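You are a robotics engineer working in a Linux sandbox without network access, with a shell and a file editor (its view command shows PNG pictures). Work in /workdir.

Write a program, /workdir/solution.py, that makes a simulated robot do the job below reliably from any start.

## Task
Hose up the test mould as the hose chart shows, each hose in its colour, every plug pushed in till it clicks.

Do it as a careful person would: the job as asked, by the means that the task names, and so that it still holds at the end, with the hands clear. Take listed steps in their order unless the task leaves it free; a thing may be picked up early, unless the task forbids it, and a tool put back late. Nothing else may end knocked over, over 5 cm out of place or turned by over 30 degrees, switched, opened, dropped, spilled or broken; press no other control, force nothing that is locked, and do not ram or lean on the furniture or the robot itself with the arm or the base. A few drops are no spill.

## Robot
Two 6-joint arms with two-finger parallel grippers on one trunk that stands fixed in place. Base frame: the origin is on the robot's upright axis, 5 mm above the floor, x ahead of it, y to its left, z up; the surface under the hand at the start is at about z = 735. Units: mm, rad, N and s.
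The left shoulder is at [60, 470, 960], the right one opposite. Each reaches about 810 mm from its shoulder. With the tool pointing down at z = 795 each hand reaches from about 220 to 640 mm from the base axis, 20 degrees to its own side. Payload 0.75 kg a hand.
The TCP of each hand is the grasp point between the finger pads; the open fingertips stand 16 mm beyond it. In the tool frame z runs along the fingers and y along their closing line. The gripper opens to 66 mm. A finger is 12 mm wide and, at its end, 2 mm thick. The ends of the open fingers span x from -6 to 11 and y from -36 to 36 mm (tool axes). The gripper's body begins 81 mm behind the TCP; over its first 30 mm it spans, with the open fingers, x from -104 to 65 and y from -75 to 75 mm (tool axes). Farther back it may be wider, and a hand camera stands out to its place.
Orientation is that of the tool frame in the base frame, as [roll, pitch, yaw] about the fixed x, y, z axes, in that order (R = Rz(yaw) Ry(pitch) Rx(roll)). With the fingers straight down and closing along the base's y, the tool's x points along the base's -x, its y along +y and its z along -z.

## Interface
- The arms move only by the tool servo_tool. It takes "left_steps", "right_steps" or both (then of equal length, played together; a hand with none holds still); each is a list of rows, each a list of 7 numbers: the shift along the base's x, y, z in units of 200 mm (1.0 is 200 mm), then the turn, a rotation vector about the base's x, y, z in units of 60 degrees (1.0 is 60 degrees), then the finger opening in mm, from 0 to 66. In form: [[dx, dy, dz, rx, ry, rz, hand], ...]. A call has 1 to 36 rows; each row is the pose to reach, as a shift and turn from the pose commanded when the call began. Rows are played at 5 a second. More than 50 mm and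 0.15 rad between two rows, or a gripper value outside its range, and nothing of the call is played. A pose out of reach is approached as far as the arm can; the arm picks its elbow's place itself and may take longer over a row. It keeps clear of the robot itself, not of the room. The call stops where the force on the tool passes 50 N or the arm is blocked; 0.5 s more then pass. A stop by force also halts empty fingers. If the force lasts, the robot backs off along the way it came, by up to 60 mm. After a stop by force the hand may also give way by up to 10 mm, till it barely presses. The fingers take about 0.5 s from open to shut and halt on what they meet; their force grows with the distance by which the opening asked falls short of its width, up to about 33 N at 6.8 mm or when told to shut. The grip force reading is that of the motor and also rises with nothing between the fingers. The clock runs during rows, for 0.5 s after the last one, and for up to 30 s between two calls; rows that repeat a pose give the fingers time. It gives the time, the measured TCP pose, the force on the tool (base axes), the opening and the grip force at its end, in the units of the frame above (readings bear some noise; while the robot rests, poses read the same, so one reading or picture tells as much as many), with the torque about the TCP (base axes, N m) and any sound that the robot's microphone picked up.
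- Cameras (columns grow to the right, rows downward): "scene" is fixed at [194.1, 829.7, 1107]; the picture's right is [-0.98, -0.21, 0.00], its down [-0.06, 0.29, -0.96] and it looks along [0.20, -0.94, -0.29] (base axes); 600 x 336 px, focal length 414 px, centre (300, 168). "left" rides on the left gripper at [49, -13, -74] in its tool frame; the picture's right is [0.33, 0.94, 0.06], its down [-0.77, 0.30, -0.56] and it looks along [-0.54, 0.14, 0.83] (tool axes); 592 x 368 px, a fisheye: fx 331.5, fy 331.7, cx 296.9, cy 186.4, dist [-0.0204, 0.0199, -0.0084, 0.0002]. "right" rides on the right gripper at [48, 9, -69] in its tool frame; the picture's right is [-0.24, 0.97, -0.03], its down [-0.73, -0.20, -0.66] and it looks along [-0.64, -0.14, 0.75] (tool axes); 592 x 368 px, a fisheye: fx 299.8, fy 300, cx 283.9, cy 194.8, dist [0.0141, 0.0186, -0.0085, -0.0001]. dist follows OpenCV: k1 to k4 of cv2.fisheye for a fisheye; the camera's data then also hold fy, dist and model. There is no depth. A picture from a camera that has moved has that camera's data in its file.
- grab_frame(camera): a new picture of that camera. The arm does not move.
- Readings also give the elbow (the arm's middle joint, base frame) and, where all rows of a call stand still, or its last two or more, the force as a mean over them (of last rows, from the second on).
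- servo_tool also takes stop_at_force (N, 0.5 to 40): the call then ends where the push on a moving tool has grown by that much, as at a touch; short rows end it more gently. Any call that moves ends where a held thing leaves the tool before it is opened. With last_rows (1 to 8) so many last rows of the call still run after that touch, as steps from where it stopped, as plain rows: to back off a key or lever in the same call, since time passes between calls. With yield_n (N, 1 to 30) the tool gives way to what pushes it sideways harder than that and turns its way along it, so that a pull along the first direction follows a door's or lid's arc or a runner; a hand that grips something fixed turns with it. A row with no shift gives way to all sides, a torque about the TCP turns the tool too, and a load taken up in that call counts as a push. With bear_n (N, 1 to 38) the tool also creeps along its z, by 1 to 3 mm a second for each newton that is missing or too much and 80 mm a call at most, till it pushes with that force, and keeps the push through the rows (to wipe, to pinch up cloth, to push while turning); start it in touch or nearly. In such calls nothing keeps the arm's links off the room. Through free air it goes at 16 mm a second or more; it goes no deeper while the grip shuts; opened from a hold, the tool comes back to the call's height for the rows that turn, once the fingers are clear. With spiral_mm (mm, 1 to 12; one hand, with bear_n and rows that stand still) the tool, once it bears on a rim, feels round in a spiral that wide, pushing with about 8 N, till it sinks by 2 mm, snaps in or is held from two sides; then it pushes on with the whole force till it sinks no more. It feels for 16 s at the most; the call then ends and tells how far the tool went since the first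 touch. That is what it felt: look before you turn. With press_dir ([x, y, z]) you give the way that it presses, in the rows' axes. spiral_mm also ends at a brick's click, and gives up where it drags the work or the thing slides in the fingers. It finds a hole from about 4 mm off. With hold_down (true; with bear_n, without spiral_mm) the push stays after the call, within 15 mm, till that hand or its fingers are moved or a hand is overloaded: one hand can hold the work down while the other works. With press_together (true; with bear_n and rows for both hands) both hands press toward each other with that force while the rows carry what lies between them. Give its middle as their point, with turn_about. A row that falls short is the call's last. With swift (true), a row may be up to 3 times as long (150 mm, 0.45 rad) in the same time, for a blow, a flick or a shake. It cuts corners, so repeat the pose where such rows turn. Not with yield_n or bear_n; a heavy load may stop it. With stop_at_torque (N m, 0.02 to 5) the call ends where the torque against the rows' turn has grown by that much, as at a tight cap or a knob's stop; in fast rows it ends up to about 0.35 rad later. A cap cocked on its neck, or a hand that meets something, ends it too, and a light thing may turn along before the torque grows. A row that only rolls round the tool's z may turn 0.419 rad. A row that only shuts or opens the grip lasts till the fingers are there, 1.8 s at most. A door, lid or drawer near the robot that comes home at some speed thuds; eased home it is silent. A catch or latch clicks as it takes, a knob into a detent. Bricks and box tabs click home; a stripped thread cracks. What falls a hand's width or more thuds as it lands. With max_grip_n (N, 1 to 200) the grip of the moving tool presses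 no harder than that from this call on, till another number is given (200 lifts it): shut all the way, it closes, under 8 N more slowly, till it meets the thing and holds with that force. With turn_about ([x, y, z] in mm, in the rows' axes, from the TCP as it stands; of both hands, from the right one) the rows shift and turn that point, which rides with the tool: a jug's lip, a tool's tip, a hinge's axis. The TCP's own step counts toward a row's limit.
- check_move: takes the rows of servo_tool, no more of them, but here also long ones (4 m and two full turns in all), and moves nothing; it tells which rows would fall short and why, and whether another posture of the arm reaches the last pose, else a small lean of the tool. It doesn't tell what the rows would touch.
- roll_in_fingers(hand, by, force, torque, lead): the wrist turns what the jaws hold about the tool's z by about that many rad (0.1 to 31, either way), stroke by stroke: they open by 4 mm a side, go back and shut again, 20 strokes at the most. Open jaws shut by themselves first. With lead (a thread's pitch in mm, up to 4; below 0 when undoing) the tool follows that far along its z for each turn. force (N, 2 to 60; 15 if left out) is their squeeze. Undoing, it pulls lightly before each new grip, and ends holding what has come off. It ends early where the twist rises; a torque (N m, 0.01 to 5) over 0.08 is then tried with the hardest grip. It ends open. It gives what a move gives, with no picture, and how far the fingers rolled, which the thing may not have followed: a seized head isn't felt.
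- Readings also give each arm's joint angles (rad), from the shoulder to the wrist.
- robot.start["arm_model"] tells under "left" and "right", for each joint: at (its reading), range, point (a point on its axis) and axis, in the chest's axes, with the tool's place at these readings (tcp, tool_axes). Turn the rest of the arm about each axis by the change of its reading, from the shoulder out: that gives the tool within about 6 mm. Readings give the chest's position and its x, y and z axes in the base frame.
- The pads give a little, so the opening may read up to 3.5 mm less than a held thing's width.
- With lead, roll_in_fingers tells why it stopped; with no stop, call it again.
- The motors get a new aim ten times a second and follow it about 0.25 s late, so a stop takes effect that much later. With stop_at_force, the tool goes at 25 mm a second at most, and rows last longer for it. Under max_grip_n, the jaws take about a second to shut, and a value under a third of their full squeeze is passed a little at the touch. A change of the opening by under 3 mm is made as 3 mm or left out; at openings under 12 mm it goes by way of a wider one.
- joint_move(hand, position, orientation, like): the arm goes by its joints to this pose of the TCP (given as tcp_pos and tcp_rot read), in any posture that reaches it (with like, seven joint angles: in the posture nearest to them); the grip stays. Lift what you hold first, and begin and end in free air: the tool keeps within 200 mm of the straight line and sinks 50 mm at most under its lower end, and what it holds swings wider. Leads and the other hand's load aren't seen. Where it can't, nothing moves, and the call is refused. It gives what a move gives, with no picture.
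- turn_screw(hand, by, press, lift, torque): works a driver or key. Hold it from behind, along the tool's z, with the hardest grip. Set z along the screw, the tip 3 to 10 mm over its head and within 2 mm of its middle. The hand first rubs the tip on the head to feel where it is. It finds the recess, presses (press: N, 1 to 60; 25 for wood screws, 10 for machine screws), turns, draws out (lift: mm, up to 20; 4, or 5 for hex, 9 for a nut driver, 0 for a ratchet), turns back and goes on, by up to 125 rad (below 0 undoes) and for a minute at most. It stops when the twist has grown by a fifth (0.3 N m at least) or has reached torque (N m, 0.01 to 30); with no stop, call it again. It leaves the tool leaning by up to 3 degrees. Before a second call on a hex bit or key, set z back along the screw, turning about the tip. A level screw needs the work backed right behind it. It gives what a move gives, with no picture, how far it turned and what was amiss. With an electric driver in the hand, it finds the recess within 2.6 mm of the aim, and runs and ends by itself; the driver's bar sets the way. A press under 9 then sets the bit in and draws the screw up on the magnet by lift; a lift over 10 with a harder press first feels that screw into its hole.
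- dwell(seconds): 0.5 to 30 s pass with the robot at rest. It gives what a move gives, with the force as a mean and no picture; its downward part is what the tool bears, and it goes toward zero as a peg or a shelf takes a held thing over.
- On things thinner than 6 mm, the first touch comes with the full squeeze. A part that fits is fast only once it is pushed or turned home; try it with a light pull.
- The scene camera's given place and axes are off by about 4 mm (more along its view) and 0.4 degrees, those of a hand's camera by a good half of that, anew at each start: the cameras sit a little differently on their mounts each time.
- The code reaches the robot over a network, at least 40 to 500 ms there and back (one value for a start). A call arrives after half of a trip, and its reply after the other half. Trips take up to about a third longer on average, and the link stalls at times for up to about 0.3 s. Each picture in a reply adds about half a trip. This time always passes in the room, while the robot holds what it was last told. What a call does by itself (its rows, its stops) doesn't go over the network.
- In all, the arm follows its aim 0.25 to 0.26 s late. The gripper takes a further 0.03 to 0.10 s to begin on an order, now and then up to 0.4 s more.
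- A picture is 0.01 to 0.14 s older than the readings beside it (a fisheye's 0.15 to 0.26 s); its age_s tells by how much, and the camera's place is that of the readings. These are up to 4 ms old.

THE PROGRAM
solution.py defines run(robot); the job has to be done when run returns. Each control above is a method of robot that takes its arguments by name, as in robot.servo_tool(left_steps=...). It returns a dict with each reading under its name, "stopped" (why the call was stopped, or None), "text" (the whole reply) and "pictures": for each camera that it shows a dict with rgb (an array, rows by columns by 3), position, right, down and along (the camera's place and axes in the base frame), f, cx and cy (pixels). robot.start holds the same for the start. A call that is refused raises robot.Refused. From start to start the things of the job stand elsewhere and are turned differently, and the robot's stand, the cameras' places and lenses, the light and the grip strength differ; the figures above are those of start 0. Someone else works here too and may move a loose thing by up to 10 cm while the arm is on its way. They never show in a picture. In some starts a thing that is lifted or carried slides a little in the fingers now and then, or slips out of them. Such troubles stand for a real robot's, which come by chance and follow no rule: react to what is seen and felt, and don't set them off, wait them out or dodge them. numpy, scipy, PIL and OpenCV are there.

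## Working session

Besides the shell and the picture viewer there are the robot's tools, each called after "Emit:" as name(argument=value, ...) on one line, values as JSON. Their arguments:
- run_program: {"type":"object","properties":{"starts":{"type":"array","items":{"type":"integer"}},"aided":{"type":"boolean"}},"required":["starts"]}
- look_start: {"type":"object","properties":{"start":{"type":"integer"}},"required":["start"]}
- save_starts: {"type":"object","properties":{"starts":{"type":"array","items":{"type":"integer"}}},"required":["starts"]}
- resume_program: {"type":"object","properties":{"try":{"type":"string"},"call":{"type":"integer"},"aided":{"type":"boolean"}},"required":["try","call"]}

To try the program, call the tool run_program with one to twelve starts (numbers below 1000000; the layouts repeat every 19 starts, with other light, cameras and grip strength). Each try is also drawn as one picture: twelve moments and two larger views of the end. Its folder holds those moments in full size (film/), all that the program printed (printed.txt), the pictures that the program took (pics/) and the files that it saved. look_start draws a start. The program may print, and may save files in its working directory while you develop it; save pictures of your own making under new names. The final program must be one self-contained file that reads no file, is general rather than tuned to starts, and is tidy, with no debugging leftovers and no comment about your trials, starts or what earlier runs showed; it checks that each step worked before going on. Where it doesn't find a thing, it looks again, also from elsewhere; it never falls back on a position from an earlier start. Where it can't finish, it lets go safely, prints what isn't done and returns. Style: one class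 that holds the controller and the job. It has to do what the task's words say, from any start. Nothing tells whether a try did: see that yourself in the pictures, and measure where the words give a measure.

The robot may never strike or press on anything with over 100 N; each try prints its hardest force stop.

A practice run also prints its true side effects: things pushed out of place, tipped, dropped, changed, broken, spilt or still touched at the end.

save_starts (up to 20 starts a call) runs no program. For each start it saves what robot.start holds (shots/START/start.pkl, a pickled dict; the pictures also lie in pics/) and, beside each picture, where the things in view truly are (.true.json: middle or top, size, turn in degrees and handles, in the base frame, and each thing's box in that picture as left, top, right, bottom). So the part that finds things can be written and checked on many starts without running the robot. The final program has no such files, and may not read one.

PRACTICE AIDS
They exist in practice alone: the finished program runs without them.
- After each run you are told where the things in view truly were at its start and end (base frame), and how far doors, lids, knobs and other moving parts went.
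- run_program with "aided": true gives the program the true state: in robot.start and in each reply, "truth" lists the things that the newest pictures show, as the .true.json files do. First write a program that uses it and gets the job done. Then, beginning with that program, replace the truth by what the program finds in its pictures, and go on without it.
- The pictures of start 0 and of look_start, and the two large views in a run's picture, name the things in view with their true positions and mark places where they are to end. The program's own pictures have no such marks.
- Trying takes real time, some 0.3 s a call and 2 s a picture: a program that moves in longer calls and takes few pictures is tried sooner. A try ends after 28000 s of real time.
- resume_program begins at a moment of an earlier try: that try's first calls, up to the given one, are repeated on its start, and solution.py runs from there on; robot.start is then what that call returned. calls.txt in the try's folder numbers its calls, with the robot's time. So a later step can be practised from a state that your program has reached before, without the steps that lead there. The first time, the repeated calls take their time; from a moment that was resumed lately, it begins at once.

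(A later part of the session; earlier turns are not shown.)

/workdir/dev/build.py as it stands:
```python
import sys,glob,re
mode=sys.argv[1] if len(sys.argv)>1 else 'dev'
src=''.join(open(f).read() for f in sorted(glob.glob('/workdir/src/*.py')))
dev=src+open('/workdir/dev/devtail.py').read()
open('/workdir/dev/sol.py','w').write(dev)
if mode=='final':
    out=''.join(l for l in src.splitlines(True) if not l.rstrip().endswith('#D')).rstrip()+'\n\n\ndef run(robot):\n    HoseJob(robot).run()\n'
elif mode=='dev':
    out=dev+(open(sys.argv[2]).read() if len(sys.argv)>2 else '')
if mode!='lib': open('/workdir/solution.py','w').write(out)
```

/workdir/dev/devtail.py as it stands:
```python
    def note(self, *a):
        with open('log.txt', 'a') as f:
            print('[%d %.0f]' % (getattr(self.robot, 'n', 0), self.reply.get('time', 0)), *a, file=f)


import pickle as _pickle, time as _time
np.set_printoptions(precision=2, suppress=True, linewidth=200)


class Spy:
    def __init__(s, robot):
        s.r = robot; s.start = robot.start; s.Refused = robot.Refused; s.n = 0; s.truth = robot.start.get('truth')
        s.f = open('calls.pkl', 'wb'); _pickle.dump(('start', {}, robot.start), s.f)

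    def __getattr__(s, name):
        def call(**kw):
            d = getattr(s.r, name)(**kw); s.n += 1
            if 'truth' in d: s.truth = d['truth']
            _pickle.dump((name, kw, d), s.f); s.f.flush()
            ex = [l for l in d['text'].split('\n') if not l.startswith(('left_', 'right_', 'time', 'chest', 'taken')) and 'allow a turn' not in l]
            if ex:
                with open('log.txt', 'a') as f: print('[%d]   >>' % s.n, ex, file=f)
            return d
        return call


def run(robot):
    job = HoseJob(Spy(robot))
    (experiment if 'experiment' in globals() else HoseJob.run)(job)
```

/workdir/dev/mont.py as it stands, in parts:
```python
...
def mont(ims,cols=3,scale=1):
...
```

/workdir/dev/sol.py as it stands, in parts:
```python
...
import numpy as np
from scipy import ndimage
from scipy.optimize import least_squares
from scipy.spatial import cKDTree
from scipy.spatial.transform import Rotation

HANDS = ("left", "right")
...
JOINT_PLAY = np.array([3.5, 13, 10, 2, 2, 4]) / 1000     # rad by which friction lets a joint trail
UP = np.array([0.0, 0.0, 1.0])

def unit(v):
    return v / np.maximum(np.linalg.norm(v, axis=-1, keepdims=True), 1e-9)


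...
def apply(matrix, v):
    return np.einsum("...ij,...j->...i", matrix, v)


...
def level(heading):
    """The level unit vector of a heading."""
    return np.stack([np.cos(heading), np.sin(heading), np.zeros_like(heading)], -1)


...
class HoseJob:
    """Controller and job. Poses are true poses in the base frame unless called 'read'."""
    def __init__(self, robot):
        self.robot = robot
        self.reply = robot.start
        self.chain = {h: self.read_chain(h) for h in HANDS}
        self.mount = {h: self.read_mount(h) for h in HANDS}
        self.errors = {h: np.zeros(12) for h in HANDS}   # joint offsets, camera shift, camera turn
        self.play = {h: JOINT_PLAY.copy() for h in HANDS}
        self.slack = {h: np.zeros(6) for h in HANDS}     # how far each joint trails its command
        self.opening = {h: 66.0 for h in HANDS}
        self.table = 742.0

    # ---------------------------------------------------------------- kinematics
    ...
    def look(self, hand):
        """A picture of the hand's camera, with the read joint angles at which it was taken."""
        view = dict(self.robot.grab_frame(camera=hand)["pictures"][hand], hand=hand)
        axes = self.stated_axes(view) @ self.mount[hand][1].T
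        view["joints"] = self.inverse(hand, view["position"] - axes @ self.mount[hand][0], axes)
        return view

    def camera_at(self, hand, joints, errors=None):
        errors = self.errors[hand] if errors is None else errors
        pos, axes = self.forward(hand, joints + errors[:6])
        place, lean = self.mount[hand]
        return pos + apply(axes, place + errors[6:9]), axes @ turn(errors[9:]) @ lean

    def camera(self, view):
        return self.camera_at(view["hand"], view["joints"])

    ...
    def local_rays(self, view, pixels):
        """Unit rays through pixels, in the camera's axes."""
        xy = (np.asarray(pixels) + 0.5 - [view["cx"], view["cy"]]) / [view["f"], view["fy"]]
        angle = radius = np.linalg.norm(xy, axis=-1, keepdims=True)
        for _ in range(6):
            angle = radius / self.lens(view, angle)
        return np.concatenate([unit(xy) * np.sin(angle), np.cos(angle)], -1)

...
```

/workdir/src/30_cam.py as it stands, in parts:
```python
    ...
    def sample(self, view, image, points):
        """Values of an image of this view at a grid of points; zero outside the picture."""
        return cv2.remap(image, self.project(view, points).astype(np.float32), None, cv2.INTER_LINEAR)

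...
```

```bash
cd /workdir && cat dev/e1.py dev/e2.py dev/t0.py dev/sfm.py dev/fitmodel.py dev/mont.py; ls runs runs/005_start0 runs/005_start0/pics | head -100
```

```text
def plugs(j): return [(t['centre'],t['yaw']+90,t['tilt']) for t in j.robot.truth if t['name']=='blue hose plug']
def experiment(j):
    h='left'; j.errors['left']=np.r_[np.radians([0,-.4,.2,-3.1,2.4,3.3]),-1.7,-1.4,.3,0,.002,0]
    def st(tag):
        p,R=j.pose(h); j.note(tag,p.round(1),np.degrees(rotvec(R@tool_axes(np.radians(2),pit).T)).round(1),'F',j.force(h),'w',j.width(h))
    j.move('right',(np.array([280,-400,1000.]),tool_axes(0,0)))
    for c,hd,S in (([459,213,743.5],21,[502.3,212.5,788.2]),(None,0,[508.6,-1,788.5])):
        pit=np.radians(35)
        if c is None:
            j.robot.grab_frame(camera='scene'); c,hd,_=min(plugs(j),key=lambda t:t[0][1]); c[2]=743.5
        hd=np.radians(hd); u=level(hd); R=tool_axes(hd,pit); g=np.array(c)-17.3*u+9*UP
        j.move(h,(g+60*UP,R),opening=34); j.trim(h,g+40*UP,R); j.look(h)
        j.move(h,(g,R),step=10); j.trim(h,g,R); st('down'); j.look(h)
        j.grip(h,0); st('grip'); j.look(h); j.note(plugs(j))
        hd=np.radians(2); u=level(hd); R2=tool_axes(hd,pit); t=np.array(S)-(17.3+22.5)*u+9*UP
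        j.move(h,(g+45*UP-10*u,R),(t-12*u,R2),step=20); j.trim(h,t-12*u,R2); st('pre'); j.look(h); j.note(plugs(j))
        j.trim(h,t-3*u,R2); st('pre2'); j.look(h); j.note(plugs(j))
        j.reply=j.robot.servo_tool(left_steps=[[0,0,0,0,0,0,0]]*10,bear_n=30,spiral_mm=4,press_dir=u.tolist()); st('pushed'); j.look(h); j.note(plugs(j))
        j.grip(h,34); st('open'); j.look(h); j.note(plugs(j))
        p,R=j.pose(h); j.move(h,(p+60*UP-10*u,R)); j.look(h); j.note(plugs(j))

M={0:(547,-37,5),1:(598,88,2),2:(542,-1,13),3:(594,-17,-8),4:(538,-21,0),5:(567,-76,-4),6:(597,-86,10),7:(561,124,5),8:(569,-9,-10),9:(553,-18,-13),10:(551,-137,-13),11:(553,-75,0),12:(567,66,1),13:(567,-53,-7),14:(472,84,-5),15:(578,16,-4),16:(539,-98,-11),17:(575,-13,3),18:(567,82,5)}
def experiment(j):
    import os
    mx,my,yaw=M[int(os.getcwd().split('start')[-1])%19]; yaw=np.radians(yaw); u=level(yaw); v=level(yaw+np.pi/2); O=np.array([mx,my,790])-40*u
    j.park('right')
    for h in HANDS:
        s=SIDE[h]
        for y,hd in ((480,0),(290,0),(100,-15)):
            j.look_at(h,np.array([370,s*y,742.]),370,np.radians(hd*s),np.radians(-25))
        for y,d,hd,pi,ro in ((0,230,-30,0,10),(40,170,10,25,15),(110,160,-35,10,0),(130,170,40,20,10),(200,240,0,-10,-10),(255,160,-20,15,-15),(255,170,35,15,10)):
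            j.look_at(h,O+s*y*v,d,yaw+np.radians(hd*s),np.radians(pi),np.radians(-ro*s))
        for y in (380,190,0):
            j.look_at(h,np.array([400,s*y,742.]),260,np.radians(-20*s),np.radians(-15))
        j.park(h)
import sys,pickle; sys.path.insert(0,'dev')
from sol import *
L=pickle.load(open('runs/002_start0/log.pkl','rb'))
class R: start=pickle.load(open('shots/0/start.pkl','rb'))
j=HoseJob(R); j.errors['left']=np.r_[np.radians([0,-.4,.2,-3.1,2.4,3.3]),-1.7,-1.4,.3,0,.002,0]
print(j.chain)
V=[]
for t,d in L:
    if 'cmd' in d:
        j.reply=d; print(((j.read_joints('left')-np.array(d['left_joint angles'])[JOINTS])*1e3).round(1),j.forward('left',j.read_joints('left'))[0]-d['left_tcp_pos'],j.forward('right',j.read_joints('right'))[0]-d['right_tcp_pos'])
    elif 'left' in d['pictures']:
        R.grab_frame=lambda camera:d; V.append(j.look('left')); print('   cam',j.forward('left',V[-1]['joints'])[0]-j.reply['left_tcp_pos'])
obs={'1':{0:(207,215),1:(211,192),2:(207,179),3:(200,206),4:(201,196),5:(386,216),6:(403,217),7:(376,251)},
'2':{5:(251,183),6:(265,178),7:(242,215),8:(312,159)},'B':{0:(297,240),1:(342,232),2:(394,231),5:(530,254),6:(546,254)},'A':{0:(351,250),5:(578,266)}}
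for n,o in obs.items():
    r=least_squares(lambda X:np.concatenate([j.project(V[i],X)-uv for i,uv in o.items()]),[520,100,780]); print(n,r.x,r.fun.round())
import sys,cv2; sys.path.insert(0,'dev')
from geo import *
from scipy.sparse import lil_matrix
def load(run,h):
    L=pickle.load(open(f'runs/{run}/log.pkl','rb')); st=L[0][1]; V=[dict(p=st['pictures'][h],d=st,tag='start')]
    for t,d in L[1:]:
        if 'cmd' in d: last=d
        elif h in d['pictures']: V.append(dict(p=d['pictures'][h],d=last,tag=t))
    for v in V: v['q']=np.array(v['d'][h+'_joint angles'])[J]; v['tcp']=np.array(v['d'][h+'_tcp_pos']); v['R']=eul(v['d'][h+'_tcp_rot'])
    return st,V
def tracks(V):
    mx=np.percentile([v['p']['rgb'].max(2).astype(int)-v['p']['rgb'].min(2) for v in V],85,axis=0)
    mask=cv2.erode(cv2.medianBlur((mx>22).astype(np.uint8),7),np.ones((11,11)))
    sift=cv2.SIFT_create(contrastThreshold=.015)
    for v in V:
        g=cv2.cvtColor(v['p']['rgb'],cv2.COLOR_RGB2GRAY); k,d=sift.detectAndCompute(g,mask)
        v['uv']=np.array([a.pt for a in k])-.25; v['des']=np.sqrt(d/d.sum(1,keepdims=True)); v['ray']=ray(v['p'],v['uv'])
    par={}
    def find(a):
        while par.setdefault(a,a)!=a: a=par[a]
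        return a
    bf=cv2.BFMatcher()
    for i,a in enumerate(V):
        for j,b in enumerate(V[:i]):
            m=np.array([(x.queryIdx,x.trainIdx) for x,y in bf.knnMatch(a['des'],b['des'],k=2) if x.distance<.75*y.distance])
            if len(m)<12: continue
            Ra,Ta=camRT(a['p']); Rb,Tb=camRT(b['p']); ra=a['ray'][m[:,0]]; rb=b['ray'][m[:,1]]
            dep=np.geomspace(70,1500,60)[:,None,None]; X=Ta+dep*(ra@Ra.T)-Tb; X/=np.linalg.norm(X,axis=-1,keepdims=True)
            ok=((X*(rb@Rb.T)).sum(-1).max(0)>np.cos(.1))&(ra[:,2]>.4)&(rb[:,2]>.4); m=m[ok]; ra=ra[ok]; rb=rb[ok]
            if len(m)<12: continue
            E,inl=cv2.findEssentialMat(ra[:,:2]/ra[:,2:],rb[:,:2]/rb[:,2:],np.eye(3),cv2.RANSAC,.999,.003)
            if inl is None or inl.sum()<12: continue
            for x,y in m[inl.ravel()>0]: par[find((i,x))]=find((j,y))
    T={}
    for a in list(par): T.setdefault(find(a),[]).append(a)
    out=[]
    for t in T.values():
        d={}
        for i,k in t: d.setdefault(i,[]).append(V[i]['uv'][k])
        if len(d)>=3 and all(np.ptp(u,axis=0).max()<1 for u in d.values()): out.append({i:u[0] for i,u in d.items()})
    return out
def skew(v):
    S=np.zeros(v.shape[:-1]+(3,3)); S[...,0,1]=-v[...,2];S[...,0,2]=v[...,1];S[...,1,0]=v[...,2];S[...,1,2]=-v[...,0];S[...,2,0]=-v[...,1];S[...,2,1]=v[...,0]; return S
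def ba(V,TR,sp=4,sr=.06):
    n=len(V); R0=np.array([Rot.from_matrix(camRT(v['p'])[0]).as_matrix() for v in V]); T0=np.array([v['p']['position'] for v in V]); C=np.array([v['tcp'] for v in V])
    ci=np.array([i for t in TR for i in t]); pi=np.array([k for k,t in enumerate(TR) for i in t]); b=ray(V[0]['p'],np.array([u for t in TR for u in t.values()])+.5)
    m=len(TR); x=np.zeros((n,6)); X=np.zeros((m,3))
    w=np.einsum('nij,nj->ni',R0[ci],b); Pm=np.eye(3)-w[:,:,None]*w[:,None,:]; A=np.zeros((m,3,3)); B=np.zeros((m,3))
    np.add.at(A,pi,Pm+1e-3*np.eye(3)); np.add.at(B,pi,np.einsum('nij,nj->ni',Pm,T0[ci])+1e-3*(T0[ci]+300*w)); X=np.linalg.solve(A,B[...,None])[...,0]; X0=X.copy()
    W0=np.r_[[sr**-2]*3,[sp**-2]*3]
    for it in range(45):
        D=Rot.from_rotvec(x[:,:3]).as_matrix(); arm=np.einsum('nij,nj->ni',D,T0-C); R=D@R0; T=C+x[:,3:]+arm
        d=X[pi]-T[ci]; L=np.linalg.norm(d,axis=1)[:,None]; u=d/L; w=np.einsum('nij,nj->ni',R[ci],b)
        r=(u-w)*320/.5; Jp=(np.eye(3)-u[:,:,None]*u[:,None,:])/L[...,None]*640
        Jc=np.concatenate([skew(w)*640+Jp@skew(arm[ci]),-Jp],2)
        c=max(1.5,30*.8**it); e=np.linalg.norm(r,axis=1); ww=1/(1+(e/c)**2)
        U=np.zeros((n,6,6)); Vv=np.zeros((m,3,3)); Wm=np.zeros((n,m,6,3)); gc=np.zeros((n,6)); gp=np.zeros((m,3))
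        np.add.at(U,ci,ww[:,None,None]*Jc.transpose(0,2,1)@Jc); np.add.at(Vv,pi,ww[:,None,None]*Jp.transpose(0,2,1)@Jp); Wm[ci,pi]=ww[:,None,None]*Jc.transpose(0,2,1)@Jp
        np.add.at(gc,ci,ww[:,None]*np.einsum('nij,ni->nj',Jc,r)); np.add.at(gp,pi,ww[:,None]*np.einsum('nij,ni->nj',Jp,r))
        U+=np.diag(W0); gc+=W0*x; Vv+=np.eye(3)*1e-4; gp+=1e-5*(X-X0); Vi=np.linalg.inv(Vv)
        Y=(Wm@Vi[None]).transpose(0,2,1,3).reshape(6*n,3*m); Wf=Wm.transpose(0,2,1,3).reshape(6*n,3*m)
        S=-Y@Wf.T
        for i in range(n): S[6*i:6*i+6,6*i:6*i+6]+=U[i]
        dx=-np.linalg.solve(S,gc.ravel()-Y@gp.ravel()); dX=-np.einsum('nij,nj->ni',Vi,gp+(Wf.T@dx).reshape(m,3))
        x+=dx.reshape(n,6); X+=np.clip(dX,-60,60)
    return x,X,e*.5,ci,pi,b
if __name__=='__main__':
    for run in sys.argv[1:]:
        for h in ('left','right'):
            st,V=load(run,h); TR=tracks(V); x,X,e,ci,pi,b=ba(V,TR)
            print(run,h,len(TR),len(e),np.median(e),(e<1.5).mean())
            for v in V: v['p']={k:a for k,a in v['p'].items() if k!='rgb'}; v['d']={k:a for k,a in v['d'].items() if k!='pictures'}; del v['des']
            pickle.dump((V,x,X,e,ci,pi,b),open(f'w/sfm_{run}_{h}.pkl','wb'))
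import sys; sys.path.insert(0,'dev')
from geo import *
from sfm import skew
np.set_printoptions(precision=1)
def model(K,v,th,names):
    g=dict(zip(names,th)); q=v['q'].copy(); G=lambda n:g.get(n,0.)
    p0,R0,Jm,P=K.fk(q,True); ax=Jm[3:].T
    com=[(P[1]+P[2])/2,(P[2]+P[4])/2,(P[4]+p0)/2]; ms=[1.,1.,1.]
    tq=np.array([sum(m*ax[j]@np.cross(c-P[j],[0,0,-1]) for c,m in list(zip(com,ms))[k:]) for j,k in enumerate([0,0,1,2,2,2])])/np.array([1,1000,500,100,100,100])
    q2=q+np.array([G('o%d'%j)+G('s%d'%j)*(q[j]-[1,.6,1.6,-.7,.8,1.6][j])+G('g%d'%j)*tq[j] for j in range(6)])*np.pi/180
    p,R,Jm,P=K.fk(q2,True)
    p=p+G('l1')*(P[2]-P[1])/306+G('l2')*(P[4]-P[2])/300+R@[G('cx'),G('cy'),G('cz')]
    R=R@rv(np.radians([G('rx'),G('ry'),G('rz')]))
    return np.r_[Rot.from_matrix(R@R0.T).as_rotvec(),p-p0]
SIG=dict(o=4,s=2,g=2,l=5,c=3,r=.5)
def fit(run,h,names,sig=SIG):
    V,xf,X,e,ci,pi,b=pickle.load(open(f'w/sfm_{run}_{h}.pkl','rb')); K=Kin(V[0]['d'],h)
    keep=[i for i,v in enumerate(V) if v['tag']!='fine' and ((ci==i)&(e<1.5)).sum()>15]
    ok=(e<1.2)&np.isin(ci,keep); ok&=np.bincount(pi[ok],minlength=len(X))[pi]>=3; ci=np.searchsorted(keep,ci[ok]); u,pi=np.unique(pi[ok],return_inverse=True); X=X[u]; b=b[ok]; V=[V[i] for i in keep]; x=xf[keep]
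    n=len(V); m=len(X); R0=np.array([Rot.from_matrix(camRT(v['p'])[0]).as_matrix() for v in V]); T0=np.array([v['p']['position'] for v in V]); C=np.array([v['tcp'] for v in V])
    th=np.zeros(len(names)); S0=np.array([sig[k[0]] for k in names],float); W0=np.tile(np.r_[[.0012**-2]*3,[.4**-2]*3],n)
    for it in range(24):
        f=np.array([model(K,v,th,names) for v in V]).ravel()
        if it in (0,3,7,14): A=np.array([(np.array([model(K,v,th+np.eye(len(th))[k]*.01,names) for v in V]).ravel()-f)/.01 for k in range(len(th))]).T
        D=Rot.from_rotvec(x[:,:3]).as_matrix(); arm=np.einsum('nij,nj->ni',D,T0-C); R=D@R0; T=C+x[:,3:]+arm
        d=X[pi]-T[ci]; L=np.linalg.norm(d,axis=1)[:,None]; u=d/L; w=np.einsum('nij,nj->ni',R[ci],b)
        r=(u-w)*640; Jp=(np.eye(3)-u[:,:,None]*u[:,None,:])/L[...,None]*640
        Jc=np.concatenate([skew(w)*640+Jp@skew(arm[ci]),-Jp],2); e=np.linalg.norm(r,axis=1); ww=1/(1+(e/(2 if it>12 else 20))**2)
        U=np.zeros((n,6,6)); Vv=np.zeros((m,3,3)); Wm=np.zeros((n,m,6,3)); gc=np.zeros((n,6)); gp=np.zeros((m,3))
        np.add.at(U,ci,ww[:,None,None]*Jc.transpose(0,2,1)@Jc); np.add.at(Vv,pi,ww[:,None,None]*Jp.transpose(0,2,1)@Jp); Wm[ci,pi]=ww[:,None,None]*Jc.transpose(0,2,1)@Jp
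        np.add.at(gc,ci,ww[:,None]*np.einsum('nij,ni->nj',Jc,r)); np.add.at(gp,pi,ww[:,None]*np.einsum('nij,ni->nj',Jp,r))
        Vi=np.linalg.inv(Vv+np.eye(3)*1e-6); Y=(Wm@Vi[None]).transpose(0,2,1,3).reshape(6*n,3*m); Wf=Wm.transpose(0,2,1,3).reshape(6*n,3*m); S=-Y@Wf.T
        for i in range(n): S[6*i:6*i+6,6*i:6*i+6]+=U[i]
        rr=x.ravel()-f
        H=np.block([[S+np.diag(W0),-W0[:,None]*A],[-A.T*W0,A.T*W0@A+np.diag(S0**-2)]]); g=np.r_[gc.ravel()-Y@gp.ravel()+W0*rr,-A.T@(W0*rr)+th/S0**2]
        dd=-np.linalg.solve(H,g); dx=dd[:6*n]; th+=dd[6*n:]; x=x+dx.reshape(n,6); dX=-np.einsum("nij,nj->ni",Vi,gp+(Wf.T@dx).reshape(m,3)); X=X+dX*np.minimum(1,.3*np.linalg.norm(X-T.mean(0),axis=1)/np.linalg.norm(dX,axis=1))[:,None]
    cost=(4*np.log1p((e/2)**2)).sum()+(W0*rr**2).sum()+((th/S0)**2).sum()
    return th,cost,(W0*rr**2).sum(),n,np.sqrt(np.diag(np.linalg.inv(H))[6*n:]),X
O='o1 o2 o3 o4 o5 cx cy cz rx ry'.split()
if __name__=='__main__':
  for run in sys.argv[1:]:
    for h in ('left','right'):
        for ex in ([],'g1 g2 g3 g4'.split(),'s0 s1 s2 s3 s4 s5'.split(),'l1 l2'.split()):
            th,c,c2,n,sd,X=fit('003_start'+run,h,O+ex); print(run,h,n,'%.0f %.0f'%(c,c2),th)
import sys,cv2,numpy as np
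def mont(ims,cols=3,scale=1):
    ims=[cv2.imread(i) if isinstance(i,str) else i for i in ims]
    if scale!=1: ims=[cv2.resize(i,None,fx=scale,fy=scale,interpolation=cv2.INTER_CUBIC if scale>1 else cv2.INTER_AREA) for i in ims]
    h=max(i.shape[0] for i in ims); w=max(i.shape[1] for i in ims)
    rows=(len(ims)+cols-1)//cols
    o=np.zeros((rows*h,cols*w,3),np.uint8)
    for k,i in enumerate(ims):
        if i.ndim==2: i=np.dstack([i]*3)
        o[k//cols*h:k//cols*h+i.shape[0],k%cols*w:k%cols*w+i.shape[1]]=i
    return o
if __name__=='__main__':
    cv2.imwrite(sys.argv[1],mont(sys.argv[4:],int(sys.argv[2]),float(sys.argv[3])))
runs:
002_start0
003_start0
003_start1
003_start14
003_start4
003_start5
003_start9
004_start0
005_start0
005_start1
005_start10
005_start11
005_start2
005_start3
005_start4
005_start5
005_start6
005_start7
005_start8
005_start9
006_start12
006_start13
006_start14
006_start15
006_start16
006_start17
006_start18

runs/005_start0:
calls.pkl
calls.txt
film
film.png
pics
printed.txt
solution.py

runs/005_start0/pics:
000_left.json
000_left.png
000_right.json
000_right.png
000_scene.json
000_scene.png
004_left.json
004_left.png
006_left.json
006_left.png
008_left.json
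008_left.png
011_left.json
011_left.png
013_left.json
013_left.png
016_left.json
016_left.png
018_left.json
018_left.png
021_left.json
021_left.png
023_left.json
023_left.png
026_left.json
026_left.png
028_left.json
028_left.png
031_left.json
031_left.png
033_left.json
033_left.png
037_right.json
037_right.png
039_right.json
039_right.png
042_right.json
042_right.png
044_right.json
044_right.png
046_right.json
046_right.png
049_right.json
049_right.png
051_right.json
051_right.png
054_right.json
054_right.png
056_right.json
056_right.png
059_right.json
059_right.png
061_right.json
061_right.png
064_right.json
064_right.png
066_right.json
066_right.png
```

```bash
cd /workdir && python3 dev/mont.py w/a.png 3 1 $(ls runs/005_start3/pics/*_left.png | tail -n +2 | head -12) && cat runs/005_start3/pics/011_left.json && ls shots/0 shots/0/pics && cat shots/0/pics/*scene.true.json | head -c 1500
```

```text
{"position": [446.8, 66.2, 972.8], "right": [0.3378, 0.8879, -0.3121], "down": [0.7826, -0.0807, 0.6173], "along": [0.5229, -0.4528, -0.7222], "f": 311.6, "cx": 310.6, "cy": 178.6, "fy": 311.8, "dist": [0.0105, 0.0082, -0.0067, 0.0006], "model": "fisheye", "age_s": 0.154}shots/0:
pics
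start.pkl

shots/0/pics:
000_left.json
000_left.png
000_left.true.json
000_right.json
000_right.png
000_right.true.json
000_scene.json
000_scene.png
000_scene.true.json
{"time_s": 0.0, "things": [{"name": "blue water hose", "centre": [262.0, 270.0, 740.0], "corners": [[204.0, 229.0, 739.0], [361.0, 228.0, 744.0], [350.0, 331.0, 744.0], [196.0, 298.0, 739.0]], "top_z": 744.0, "box": [267, 262, 384, 311]}, {"name": "blue hose plug", "centre": [372.0, 334.0, 744.0], "size": [19.0, 16.0, 45.0], "yaw": -83.0, "tilt": 90, "foot_top_z": [735.0, 752.0], "box": [236, 293, 268, 307]}, {"name": "blue hose plug", "centre": [383.0, 230.0, 744.0], "size": [19.0, 16.0, 45.0], "yaw": -85.0, "tilt": 90, "foot_top_z": [735.0, 752.0], "box": [251, 257, 279, 269]}, {"name": "blue water hose", "centre": [348.0, 134.0, 740.0], "corners": [[288.0, 96.0, 739.0], [443.0, 73.0, 744.0], [438.0, 205.0, 744.0], [286.0, 166.0, 739.0]], "top_z": 744.0, "box": [239, 220, 339, 258]}, {"name": "blue hose plug", "centre": [459.0, 213.0, 744.0], "size": [19.0, 16.0, 45.0], "yaw": -69.0, "tilt": 90, "foot_top_z": [735.0, 752.0], "box": [213, 248, 240, 260]}, {"name": "blue hose plug", "centre": [465.0, 67.0, 744.0], "size": [19.0, 16.0, 45.0], "yaw": -104.0, "tilt": 90, "foot_top_z": [735.0, 752.0], "box": [239, 215, 261, 226]}, {"name": "yellow water hose", "centre": [323.0, -63.0, 740.0], "corners": [[267.0, -101.0, 739.0], [424.0, -120.0, 744.0], [408.0, 9.0, 744.0], [256.0, -33.0, 739.0]], "top_z": 744.0, "box": [283, 190, 359, 216]}, {"name": "yellow hose plug", "centre": [430.0, 15.0, 744.0], "size": [19.0, 16.0, 45.0], "yaw": -75.0, "tilt": 90, "foot_top_z": [735.0, 752.
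```

View /workdir/w/a.png

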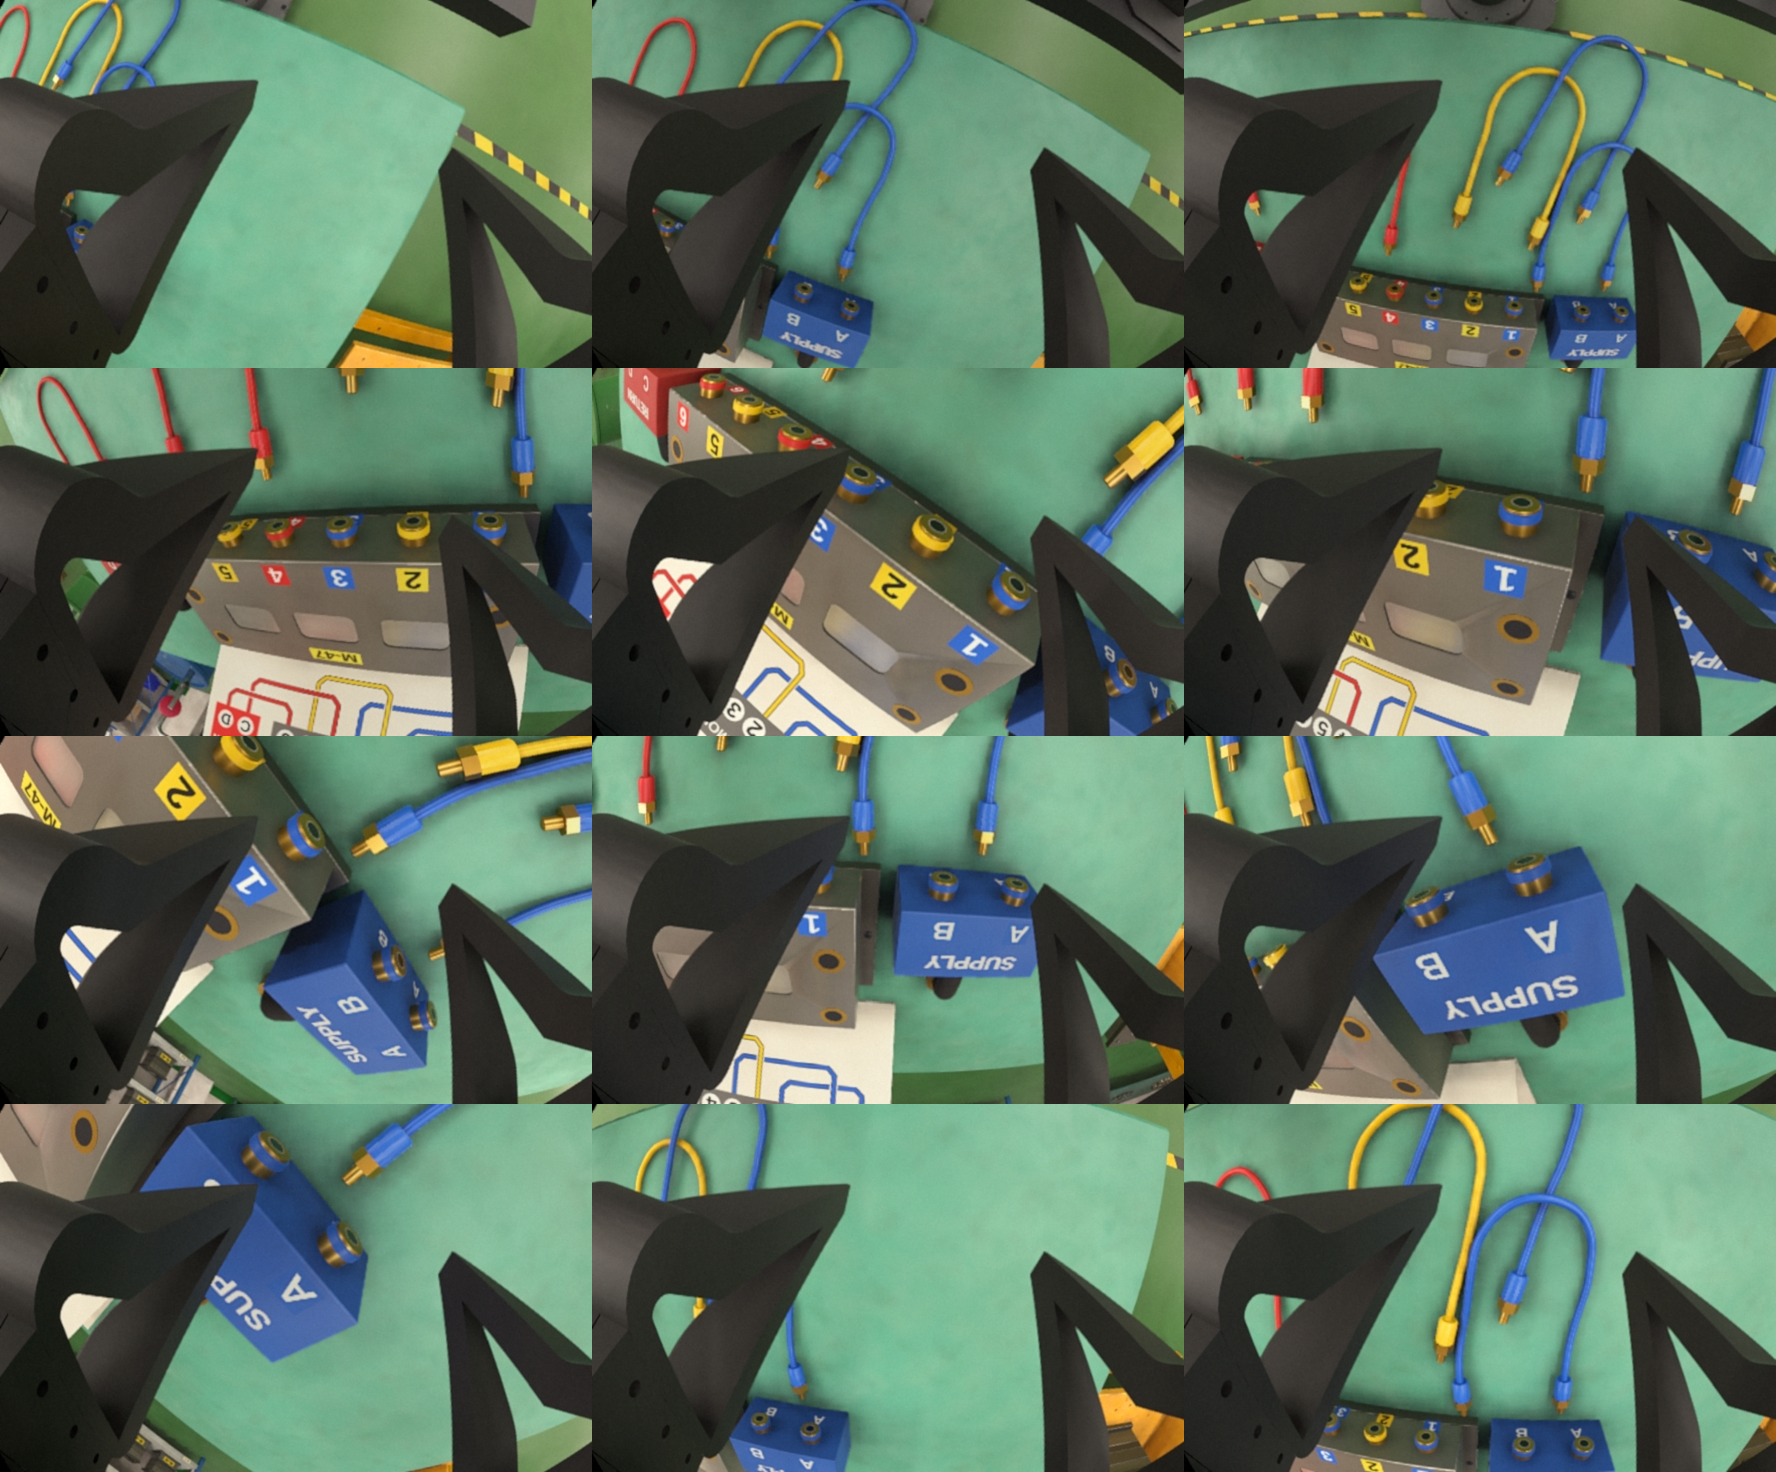

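```bash
cd /workdir && cat > src/40_calib.py <<'EOF'
    # ---------------------------------------------------------------- calibration

    def learn_fingers(self, hand, views):
        """Mask the open fingers: they stay dark and grey wherever the camera looks."""
        chroma = np.percentile([np.ptp(cv2.blur(v["rgb"], (3, 3)), axis=2) for v in views], 80, axis=0)
        free = cv2.medianBlur((chroma > 22).astype(np.uint8), 7)
        self.free[hand] = cv2.erode(free, np.ones((7, 7), np.uint8))

    def find_features(self, view):
        if "rays" not in view:
            mask = cv2.erode(self.free[view["hand"]], np.ones((7, 7), np.uint8))
            grey = cv2.cvtColor(view["rgb"], cv2.COLOR_RGB2GRAY)
            spots, looks = cv2.SIFT_create(600, contrastThreshold=0.015).detectAndCompute(grey, mask)
            looks = np.zeros((0, 128), np.float32) if looks is None else looks
            view["rays"] = self.local_rays(view, np.reshape([s.pt for s in spots], (-1, 2)) - 0.25)
            view["looks"] = unit(np.sqrt(looks))

    def match(self, a, b):
        """Index pairs of the features that two views share."""
        if min(len(a["rays"]), len(b["rays"])) < 12:
            return []
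        apart = np.sqrt(np.maximum(2 - 2 * a["looks"] @ b["looks"].T, 0))
        nearest = np.partition(apart, 1, axis=1)
        i = np.flatnonzero(nearest[:, 0] < 0.78 * nearest[:, 1])
        k = apart.argmin(1)[i]
        (place_a, axes_a), (place_b, axes_b) = self.camera(a), self.camera(b)
        along = place_a + np.geomspace(70, 1500, 40)[:, None, None] * (a["rays"][i] @ axes_a.T)
        keep = (unit(along - place_b) * (b["rays"][k] @ axes_b.T)).sum(-1).max(0) > np.cos(0.14)
        keep &= (a["rays"][i, 2] > 0.4) & (b["rays"][k, 2] > 0.4)
        i, k = i[keep], k[keep]
        if len(i) < 12:
            return []
        flat = [rays[:, :2] / rays[:, 2:] for rays in (a["rays"][i], b["rays"][k])]
        agree = cv2.findEssentialMat(*flat, np.eye(3), cv2.RANSAC, 0.99, 0.003, 200)[1]
        return [] if agree is None or agree.sum() < 10 else np.column_stack([i, k])[agree.ravel() > 0]

    def track(self, views):
        """View, landmark and camera ray of each sighting of a landmark that three views show."""
        for view in views:
            self.find_features(view)
        rays = np.vstack([view["rays"] for view in views])
        owner = np.concatenate([np.full(len(view["rays"]), n) for n, view in enumerate(views)])
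        first = np.searchsorted(owner, np.arange(len(views)))
        links = np.array([pair + first[[m, n]] for m, n in itertools.combinations(range(len(views)), 2)
                          for pair in self.match(views[m], views[n])]).reshape(-1, 2)
        _, spot, twin = np.unique(np.column_stack([owner, rays]), axis=0, return_index=True, return_inverse=True)
        graph = sparse.coo_matrix((np.ones(len(links)), twin.ravel()[links].T), shape=(len(spot),) * 2)
        mark, owner, rays = connected_components(graph, directed=False)[1], owner[spot], rays[spot]
        _, same, count = np.unique(mark * len(views) + owner, return_inverse=True, return_counts=True)
        keep = count[same] == 1
        keep &= np.bincount(mark, keep)[mark] >= 3
        return owner[keep], np.unique(mark[keep], return_inverse=True)[1], rays[keep]

    def calibrate(self, views):
        """Fit both arms' joint offsets and camera mounts so that the rays to each landmark meet."""
        owner, mark, local = self.track(views)
        joints = np.array([view["joints"] for view in views])
        is_left = np.array([view["hand"] == "left" for view in views])
        gather = sparse.csr_matrix((np.ones(len(mark)), (mark, np.arange(len(mark)))))
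        spread = np.tile(ERROR_SPREAD, 2)

        def misses(x, weight):
            left, right = (self.camera_at(h, joints, e) for h, e in zip(HANDS, np.split(x * spread, 2)))
            place = np.where(is_left[:, None], left[0], right[0])[owner]
            rays = apply(np.where(is_left[:, None, None], left[1], right[1])[owner], local)
            across = weight[:, None, None] * (1.00001 * np.eye(3) - rays[:, :, None] * rays[:, None, :])
            marks = apply(np.linalg.inv((gather @ across.reshape(-1, 9)).reshape(-1, 3, 3)),
                          gather @ apply(across, place + 300 * rays))
            return (unit(marks[mark] - place) - rays) / RAY_NOISE, marks[mark] - place, marks

        x = np.concatenate([self.errors[h] for h in HANDS]) / spread
        weight = np.ones(len(mark))
        for tolerance in np.maximum(40 * 0.8 ** np.arange(24), 1.0):
            miss, sight, _ = misses(x, weight)
            trust = 1 / (1 + (miss ** 2).sum(1) / tolerance ** 2)
            weight = trust ** 2 / np.maximum((sight ** 2).sum(1), 100 ** 2)
            miss = misses(x, weight)[0]
            slope = np.array([(trust[:, None] * (misses(x + dx, weight)[0] - miss)).ravel() / 1e-3
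                              for dx in 1e-3 * np.eye(len(x))])
            x -= np.linalg.solve(slope @ slope.T + np.eye(len(x)), slope @ (trust[:, None] * miss).ravel() + x)
        self.errors = dict(zip(HANDS, np.split(x * spread, 2)))
        miss, _, marks = misses(x, weight)
        good = np.linalg.norm(miss, axis=1) < 1.0
        self.cal = dict(sd=np.sqrt(np.diag(np.linalg.inv(slope @ slope.T + np.eye(len(x))))) * spread, miss=np.linalg.norm(miss, axis=1), owner=owner, mark=mark, marks=marks, left=is_left[owner])  #D
        return min(good[is_left[owner]].sum(), good[~is_left[owner]].sum())

EOF
python3 - <<'EOF'
import re
s=open('/workdir/src/00_head.py').read()
s=s.replace("from scipy import ndimage\n","from scipy import ndimage, sparse\n").replace("from scipy.spatial import cKDTree\n","from scipy.sparse.csgraph import connected_components\nfrom scipy.spatial import cKDTree\n")
s=s.replace("UP = np.array","ERROR_SPREAD = np.r_[np.radians([0.4] * 3 + [2.5] * 3), [3.0] * 3, np.radians([0.3] * 3)]\nRAY_NOISE = 0.003                                        # rad by which a ray may miss its landmark\nUP = np.array")
s=s.replace("        self.table = 742.0\n","        self.free = {}                                   # pixels that the open fingers leave free\n        self.table = 742.0\n")
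open('/workdir/src/00_head.py','w').write(s)
EOF
cat > dev/off.py <<'EOF'
import sys,pickle,glob,os,time; sys.path.insert(0,'/workdir/dev')
from sol import *
from mont import mont
def stream(p):
    f=open(p,'rb'); L=[]
    while True:
        try: L.append(pickle.load(f))
        except EOFError: return L
class Rep:
    n=0
def load(run,cal=False):
    if isinstance(run,int): run=os.path.basename(glob.glob(f'/workdir/runs/00[56]_start{run}')[0])
    L=stream(f'/workdir/runs/{run}/calls.pkl'); R=Rep(); R.start=L[0][2]; j=HoseJob(R); j.note=lambda *a:None; V=[]; T={}
    for n,(name,kw,d) in enumerate(L):
        for t in d.get('truth',[]): T[t['name'],tuple(np.round(np.array(t['centre'])/1.).astype(int))]=t
        if name=='grab_frame' and kw['camera']!='scene':
            R.grab_frame=lambda camera:d; V.append(j.look(kw['camera'])); V[-1]['n']=n; V[-1]['truth']=d.get('truth')
        elif name=='servo_tool': j.reply=d
    U=[]
    for t in T.values():
        if not any(u['name']==t['name'] and np.linalg.norm(np.subtract(u['centre'],t['centre']))<6 for u in U): U.append(t)
    j.T=U; j.L=L
    if cal:
        j.errors,j.free=pickle.load(open(f'/workdir/w/cal_{run}.pkl','rb'))
    j.runname=run
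    return j,V
def show(e): return np.r_[np.degrees(e[:6]),e[6:9],np.degrees(e[9:])].round(1)
EOF
cat > dev/t1.py <<'EOF'
from off import *
for s in map(int,sys.argv[1:]):
    j,V=load(s); t=time.time()
    for h in HANDS: j.learn_fingers(h,[v for v in V if v['hand']==h])
    n=j.calibrate(V); c=j.cal; both=(np.bincount(c['mark'],c['left']&(c['miss']<1))>0)&(np.bincount(c['mark'],~c['left']&(c['miss']<1))>0)
    print(s,'%.1fs'%(time.time()-t),n,len(c['miss']),'med %.2f good %.2f both %d'%(np.median(c['miss']),(c['miss']<1).mean(),both.sum()))
    for h in HANDS: print('   ',show(j.errors[h]))
    if s==0: print('  sd',show(c['sd'][:12]))
    pickle.dump((j.errors,j.free),open(f'w/cal_{j.runname}.pkl','wb'))
EOF
python3 dev/build.py lib && export OMP_NUM_THREADS=1 OPENBLAS_NUM_THREADS=1 && python3 dev/t1.py 0 1 4 9
```

```text
0 3.8s 347 1432 med 0.61 good 0.57 both 46
    [ 0.5  0.1 -0.1 -2.9  2.6  3.3 -0.8 -1.8  0.4 -0.1  0.2 -0. ]
    [ 0.2 -0.1 -0.3  0.6  1.   2.5 -7.6 -0.5  4.6  0.5  0.3  0. ]
  sd [0.1 0.1 0.2 0.1 0.2 0.3 0.3 0.5 0.6 0.1 0.1 0.3]
1 4.1s 223 770 med 0.45 good 0.61 both 35
    [-0.1  0.1 -0.4  1.8 -2.1 -0.7 -1.1  2.   2.3  0.2  0.2 -0. ]
    [-1.  -0.   0.   0.6  0.7  2.  -0.1  1.7 -1.9  0.3 -0.   0. ]
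4 3.9s 385 1426 med 0.44 good 0.65 both 56
    [ 1.6 -0.1  0.1 -4.5  0.2 -1.4 -0.1 -1.7  2.5  0.2  0.   0. ]
    [ 0.6  0.2 -0.5 -2.5  1.9  0.8 -4.8  1.   1.8  0.2  0.1 -0. ]
9 3.8s 239 1081 med 0.40 good 0.66 both 37
    [-0.7  0.1 -0.6  0.8  2.3  0.4  2.5 -1.4 -0.3 -0.1  0.2  0. ]
    [ 0.8 -0.2  0.2 -1.6  0.  -0.4  2.4  0.8 -0.9  0.1 -0.2 -0. ]
```

```bash
cd /workdir && export OMP_NUM_THREADS=1 OPENBLAS_NUM_THREADS=1 && (python3 dev/t1.py 2 3 5 6 7 8 10 > w/c1.txt & python3 dev/t1.py 11 12 13 14 15 16 17 18 > w/c2.txt; wait; cat w/c1.txt w/c2.txt) && cat > dev/t2.py <<'EOF'
from off import *
ims=[]
for s in range(0,19):
    j,V=load(s,True); C=[]
    for t in j.T:
        if 'plug' not in t['name']: continue
        c=np.array(t['centre']); hd=np.radians(t['yaw']+90); u=level(hd); w=level(hd+np.pi/2)
        for v in V:
            p,R=j.camera(v); d=np.linalg.norm(p-c)
            a,b=np.meshgrid(np.arange(-36,36,.33),np.arange(-20,20,.33)); G=c+a[...,None]*u-b[...,None]*w
            if j.sample(v,j.free[v['hand']],G[::10,::10]).mean()>.95: C.append((d/((p-c)[2]/d),v,G,t))
    C.sort(key=lambda c:c[0]); seen=set()
    for d,v,G,t in C:
        if t['name'] in seen: continue
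        seen.add(t['name']); im=np.ascontiguousarray(j.sample(v,v['rgb'],G)[...,::-1]); L=t['size'][2]/2*3
        for x in (-L,L): cv2.line(im,(int(109+x),56),(int(109+x),64),(255,255,255))
        cv2.putText(im,'%d%s %d'%(s,v['hand'][0],d),(2,12),0,.4,(0,0,0)); ims.append(im)
cv2.imwrite('w/a.png',mont(ims,9))
EOF
python3 dev/t2.py
```

```text
2 3.7s 384 1319 med 0.39 good 0.68 both 50
    [ 0.4 -0.  -0.  -1.5  0.1 -0.2  0.1  2.9 -4.8  0.1  0.1 -0. ]
    [-1.2 -0.   0.1  3.6 -0.7 -2.3  0.4 -2.3 -0.9  0.2  0.1 -0. ]
3 3.2s 303 977 med 0.35 good 0.70 both 93
    [-0.2 -0.5 -0.1  0.5 -0.3  0.1 -1.8 -0.8 -0.7  0.1  0.1  0. ]
    [ 0.7 -0.3 -0.3 -2.4 -0.2  4.7 -2.  -0.2  2.9  0.2 -0.1  0.1]
5 3.4s 411 1392 med 0.54 good 0.62 both 70
    [-0.3  0.1 -0.   2.6 -2.3 -0.1  0.4  1.1  0.3  0.   0.1 -0. ]
    [-0.9 -0.1 -0.1  0.5  1.6 -1.4  0.6  0.2 -2.4 -0.1  0.1 -0. ]
6 3.7s 171 976 med 0.64 good 0.56 both 16
    [-0.   0.5 -0.5 -3.5  2.2 -0.1  4.5  0.9 -0.9 -0.2  0.1 -0. ]
    [-1.3 -0.  -0.8  1.1  3.6 -0.9 -9.5  8.2  1.3 -0.2  1.  -0.1]
7 4.0s 325 1441 med 0.41 good 0.69 both 71
    [-0.7 -0.1  0.8  1.5 -0.7  3.7 -2.6  1.2  4.1  0.2  0.1 -0.1]
    [ 0.1  0.1  0.3  0.5 -0.7 -1.1 -1.5 -1.2 -0.2 -0.4  0.1 -0. ]
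8 3.2s 351 971 med 0.31 good 0.75 both 45
    [-0.1  0.1  0.   0.3  0.8 -1.2  1.8  0.4  0.  -0.1 -0.1  0. ]
    [ 0.   0.2 -0.2 -0.1  1.2 -1.4 -1.4 -0.6 -3.2  0.1  0.1 -0. ]
10 3.5s 248 1113 med 0.39 good 0.72 both 73
    [-0.8 -0.1  0.   2.9 -1.   0.5 -0.9 -1.5 -4.6  0.3  0.1  0. ]
    [ 0.1  0.2 -0.2 -1.2  0.6 -0.3 -3.1  0.2  5.  -0.2  0.1 -0. ]
11 3.3s 357 1071 med 0.42 good 0.67 both 49
    [ 0.9  0.4 -0.1 -3.5  1.3  0.6  0.   0.  -4.2  0.1  0.1 -0. ]
    [ 1.5  0.2  0.1 -3.4 -0.3  1.4 -0.5 -0.5 -0.5 -0.  -0.   0. ]
12 3.2s 390 1206 med 0.35 good 0.74 both 73
    [-1.1  0.2 -0.2  1.6  1.8  2.9  0.4  2.3 -1.3 -0.1  0.  -0.1]
    [-0.4  0.1 -0.4  2.4  0.1  2.3 -1.   2.4 -3.   0.  -0.   0. ]
13 3.8s 347 1172 med 0.51 good 0.61 both 79
    [ 1.   0.4  0.  -1.3 -0.5 -2.5  1.1  0.7  3.2 -0.3 -0.   0. ]
    [-0.7  0.6 -0.1  0.2  2.7  1.2  0.3  0.1  0.9  0.4 -0.1  0. ]
14 4.4s 492 1512 med 0.42 good 0.69 both 70
    [ 0.6 -0.   0.4 -0.7 -1.1  1.   1.1 -2.5  2.   0.3 -0.3  0. ]
    [ 0.5  0.5 -0.1 -2.4  0.7 -1.7  1.5  1.7 -1.8 -0.3 -0.1 -0. ]
15 2.9s 227 750 med 0.42 good 0.62 both 16
    [-0.3 -0.2 -0.   1.9 -0.8  1.1  0.8  0.9 -0.5  0.1  0.3 -0. ]
    [ 1.   0.1  0.  -3.2 -0.6 -1.9 -0.6  1.6 -0.4  0.1  0.1 -0. ]
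16 3.7s 417 1324 med 0.38 good 0.74 both 56
    [-0.   0.  -0.3  0.6 -1.1  0.  -1.3  0.8  2.9 -0.1  0.1 -0. ]
    [-0.   0.  -0.2 -0.6 -0.   2.4 -0.4 -0.8  3.9  0.1  0.3  0. ]
17 3.4s 306 912 med 0.43 good 0.69 both 32
    [ 0.3  0.1 -0.1  1.4 -1.8  1.  -0.1 -1.   1.3  0.2 -0.1 -0. ]
    [-2.   0.3 -0.2  2.4  2.8 -0.5 -0.9 -2.3  1.8  0.   0.2  0. ]
18 3.5s 260 1041 med 0.41 good 0.68 both 46
    [-0.1  0.2 -0.2 -0.   0.9 -2.3  2.6 -0.5 -1.9  0.  -0.3  0. ]
    [-0.3  0.1  0.   1.2  0.5  1.  -3.1  0.5 -0.2  0.2 -0.1  0. ]
```

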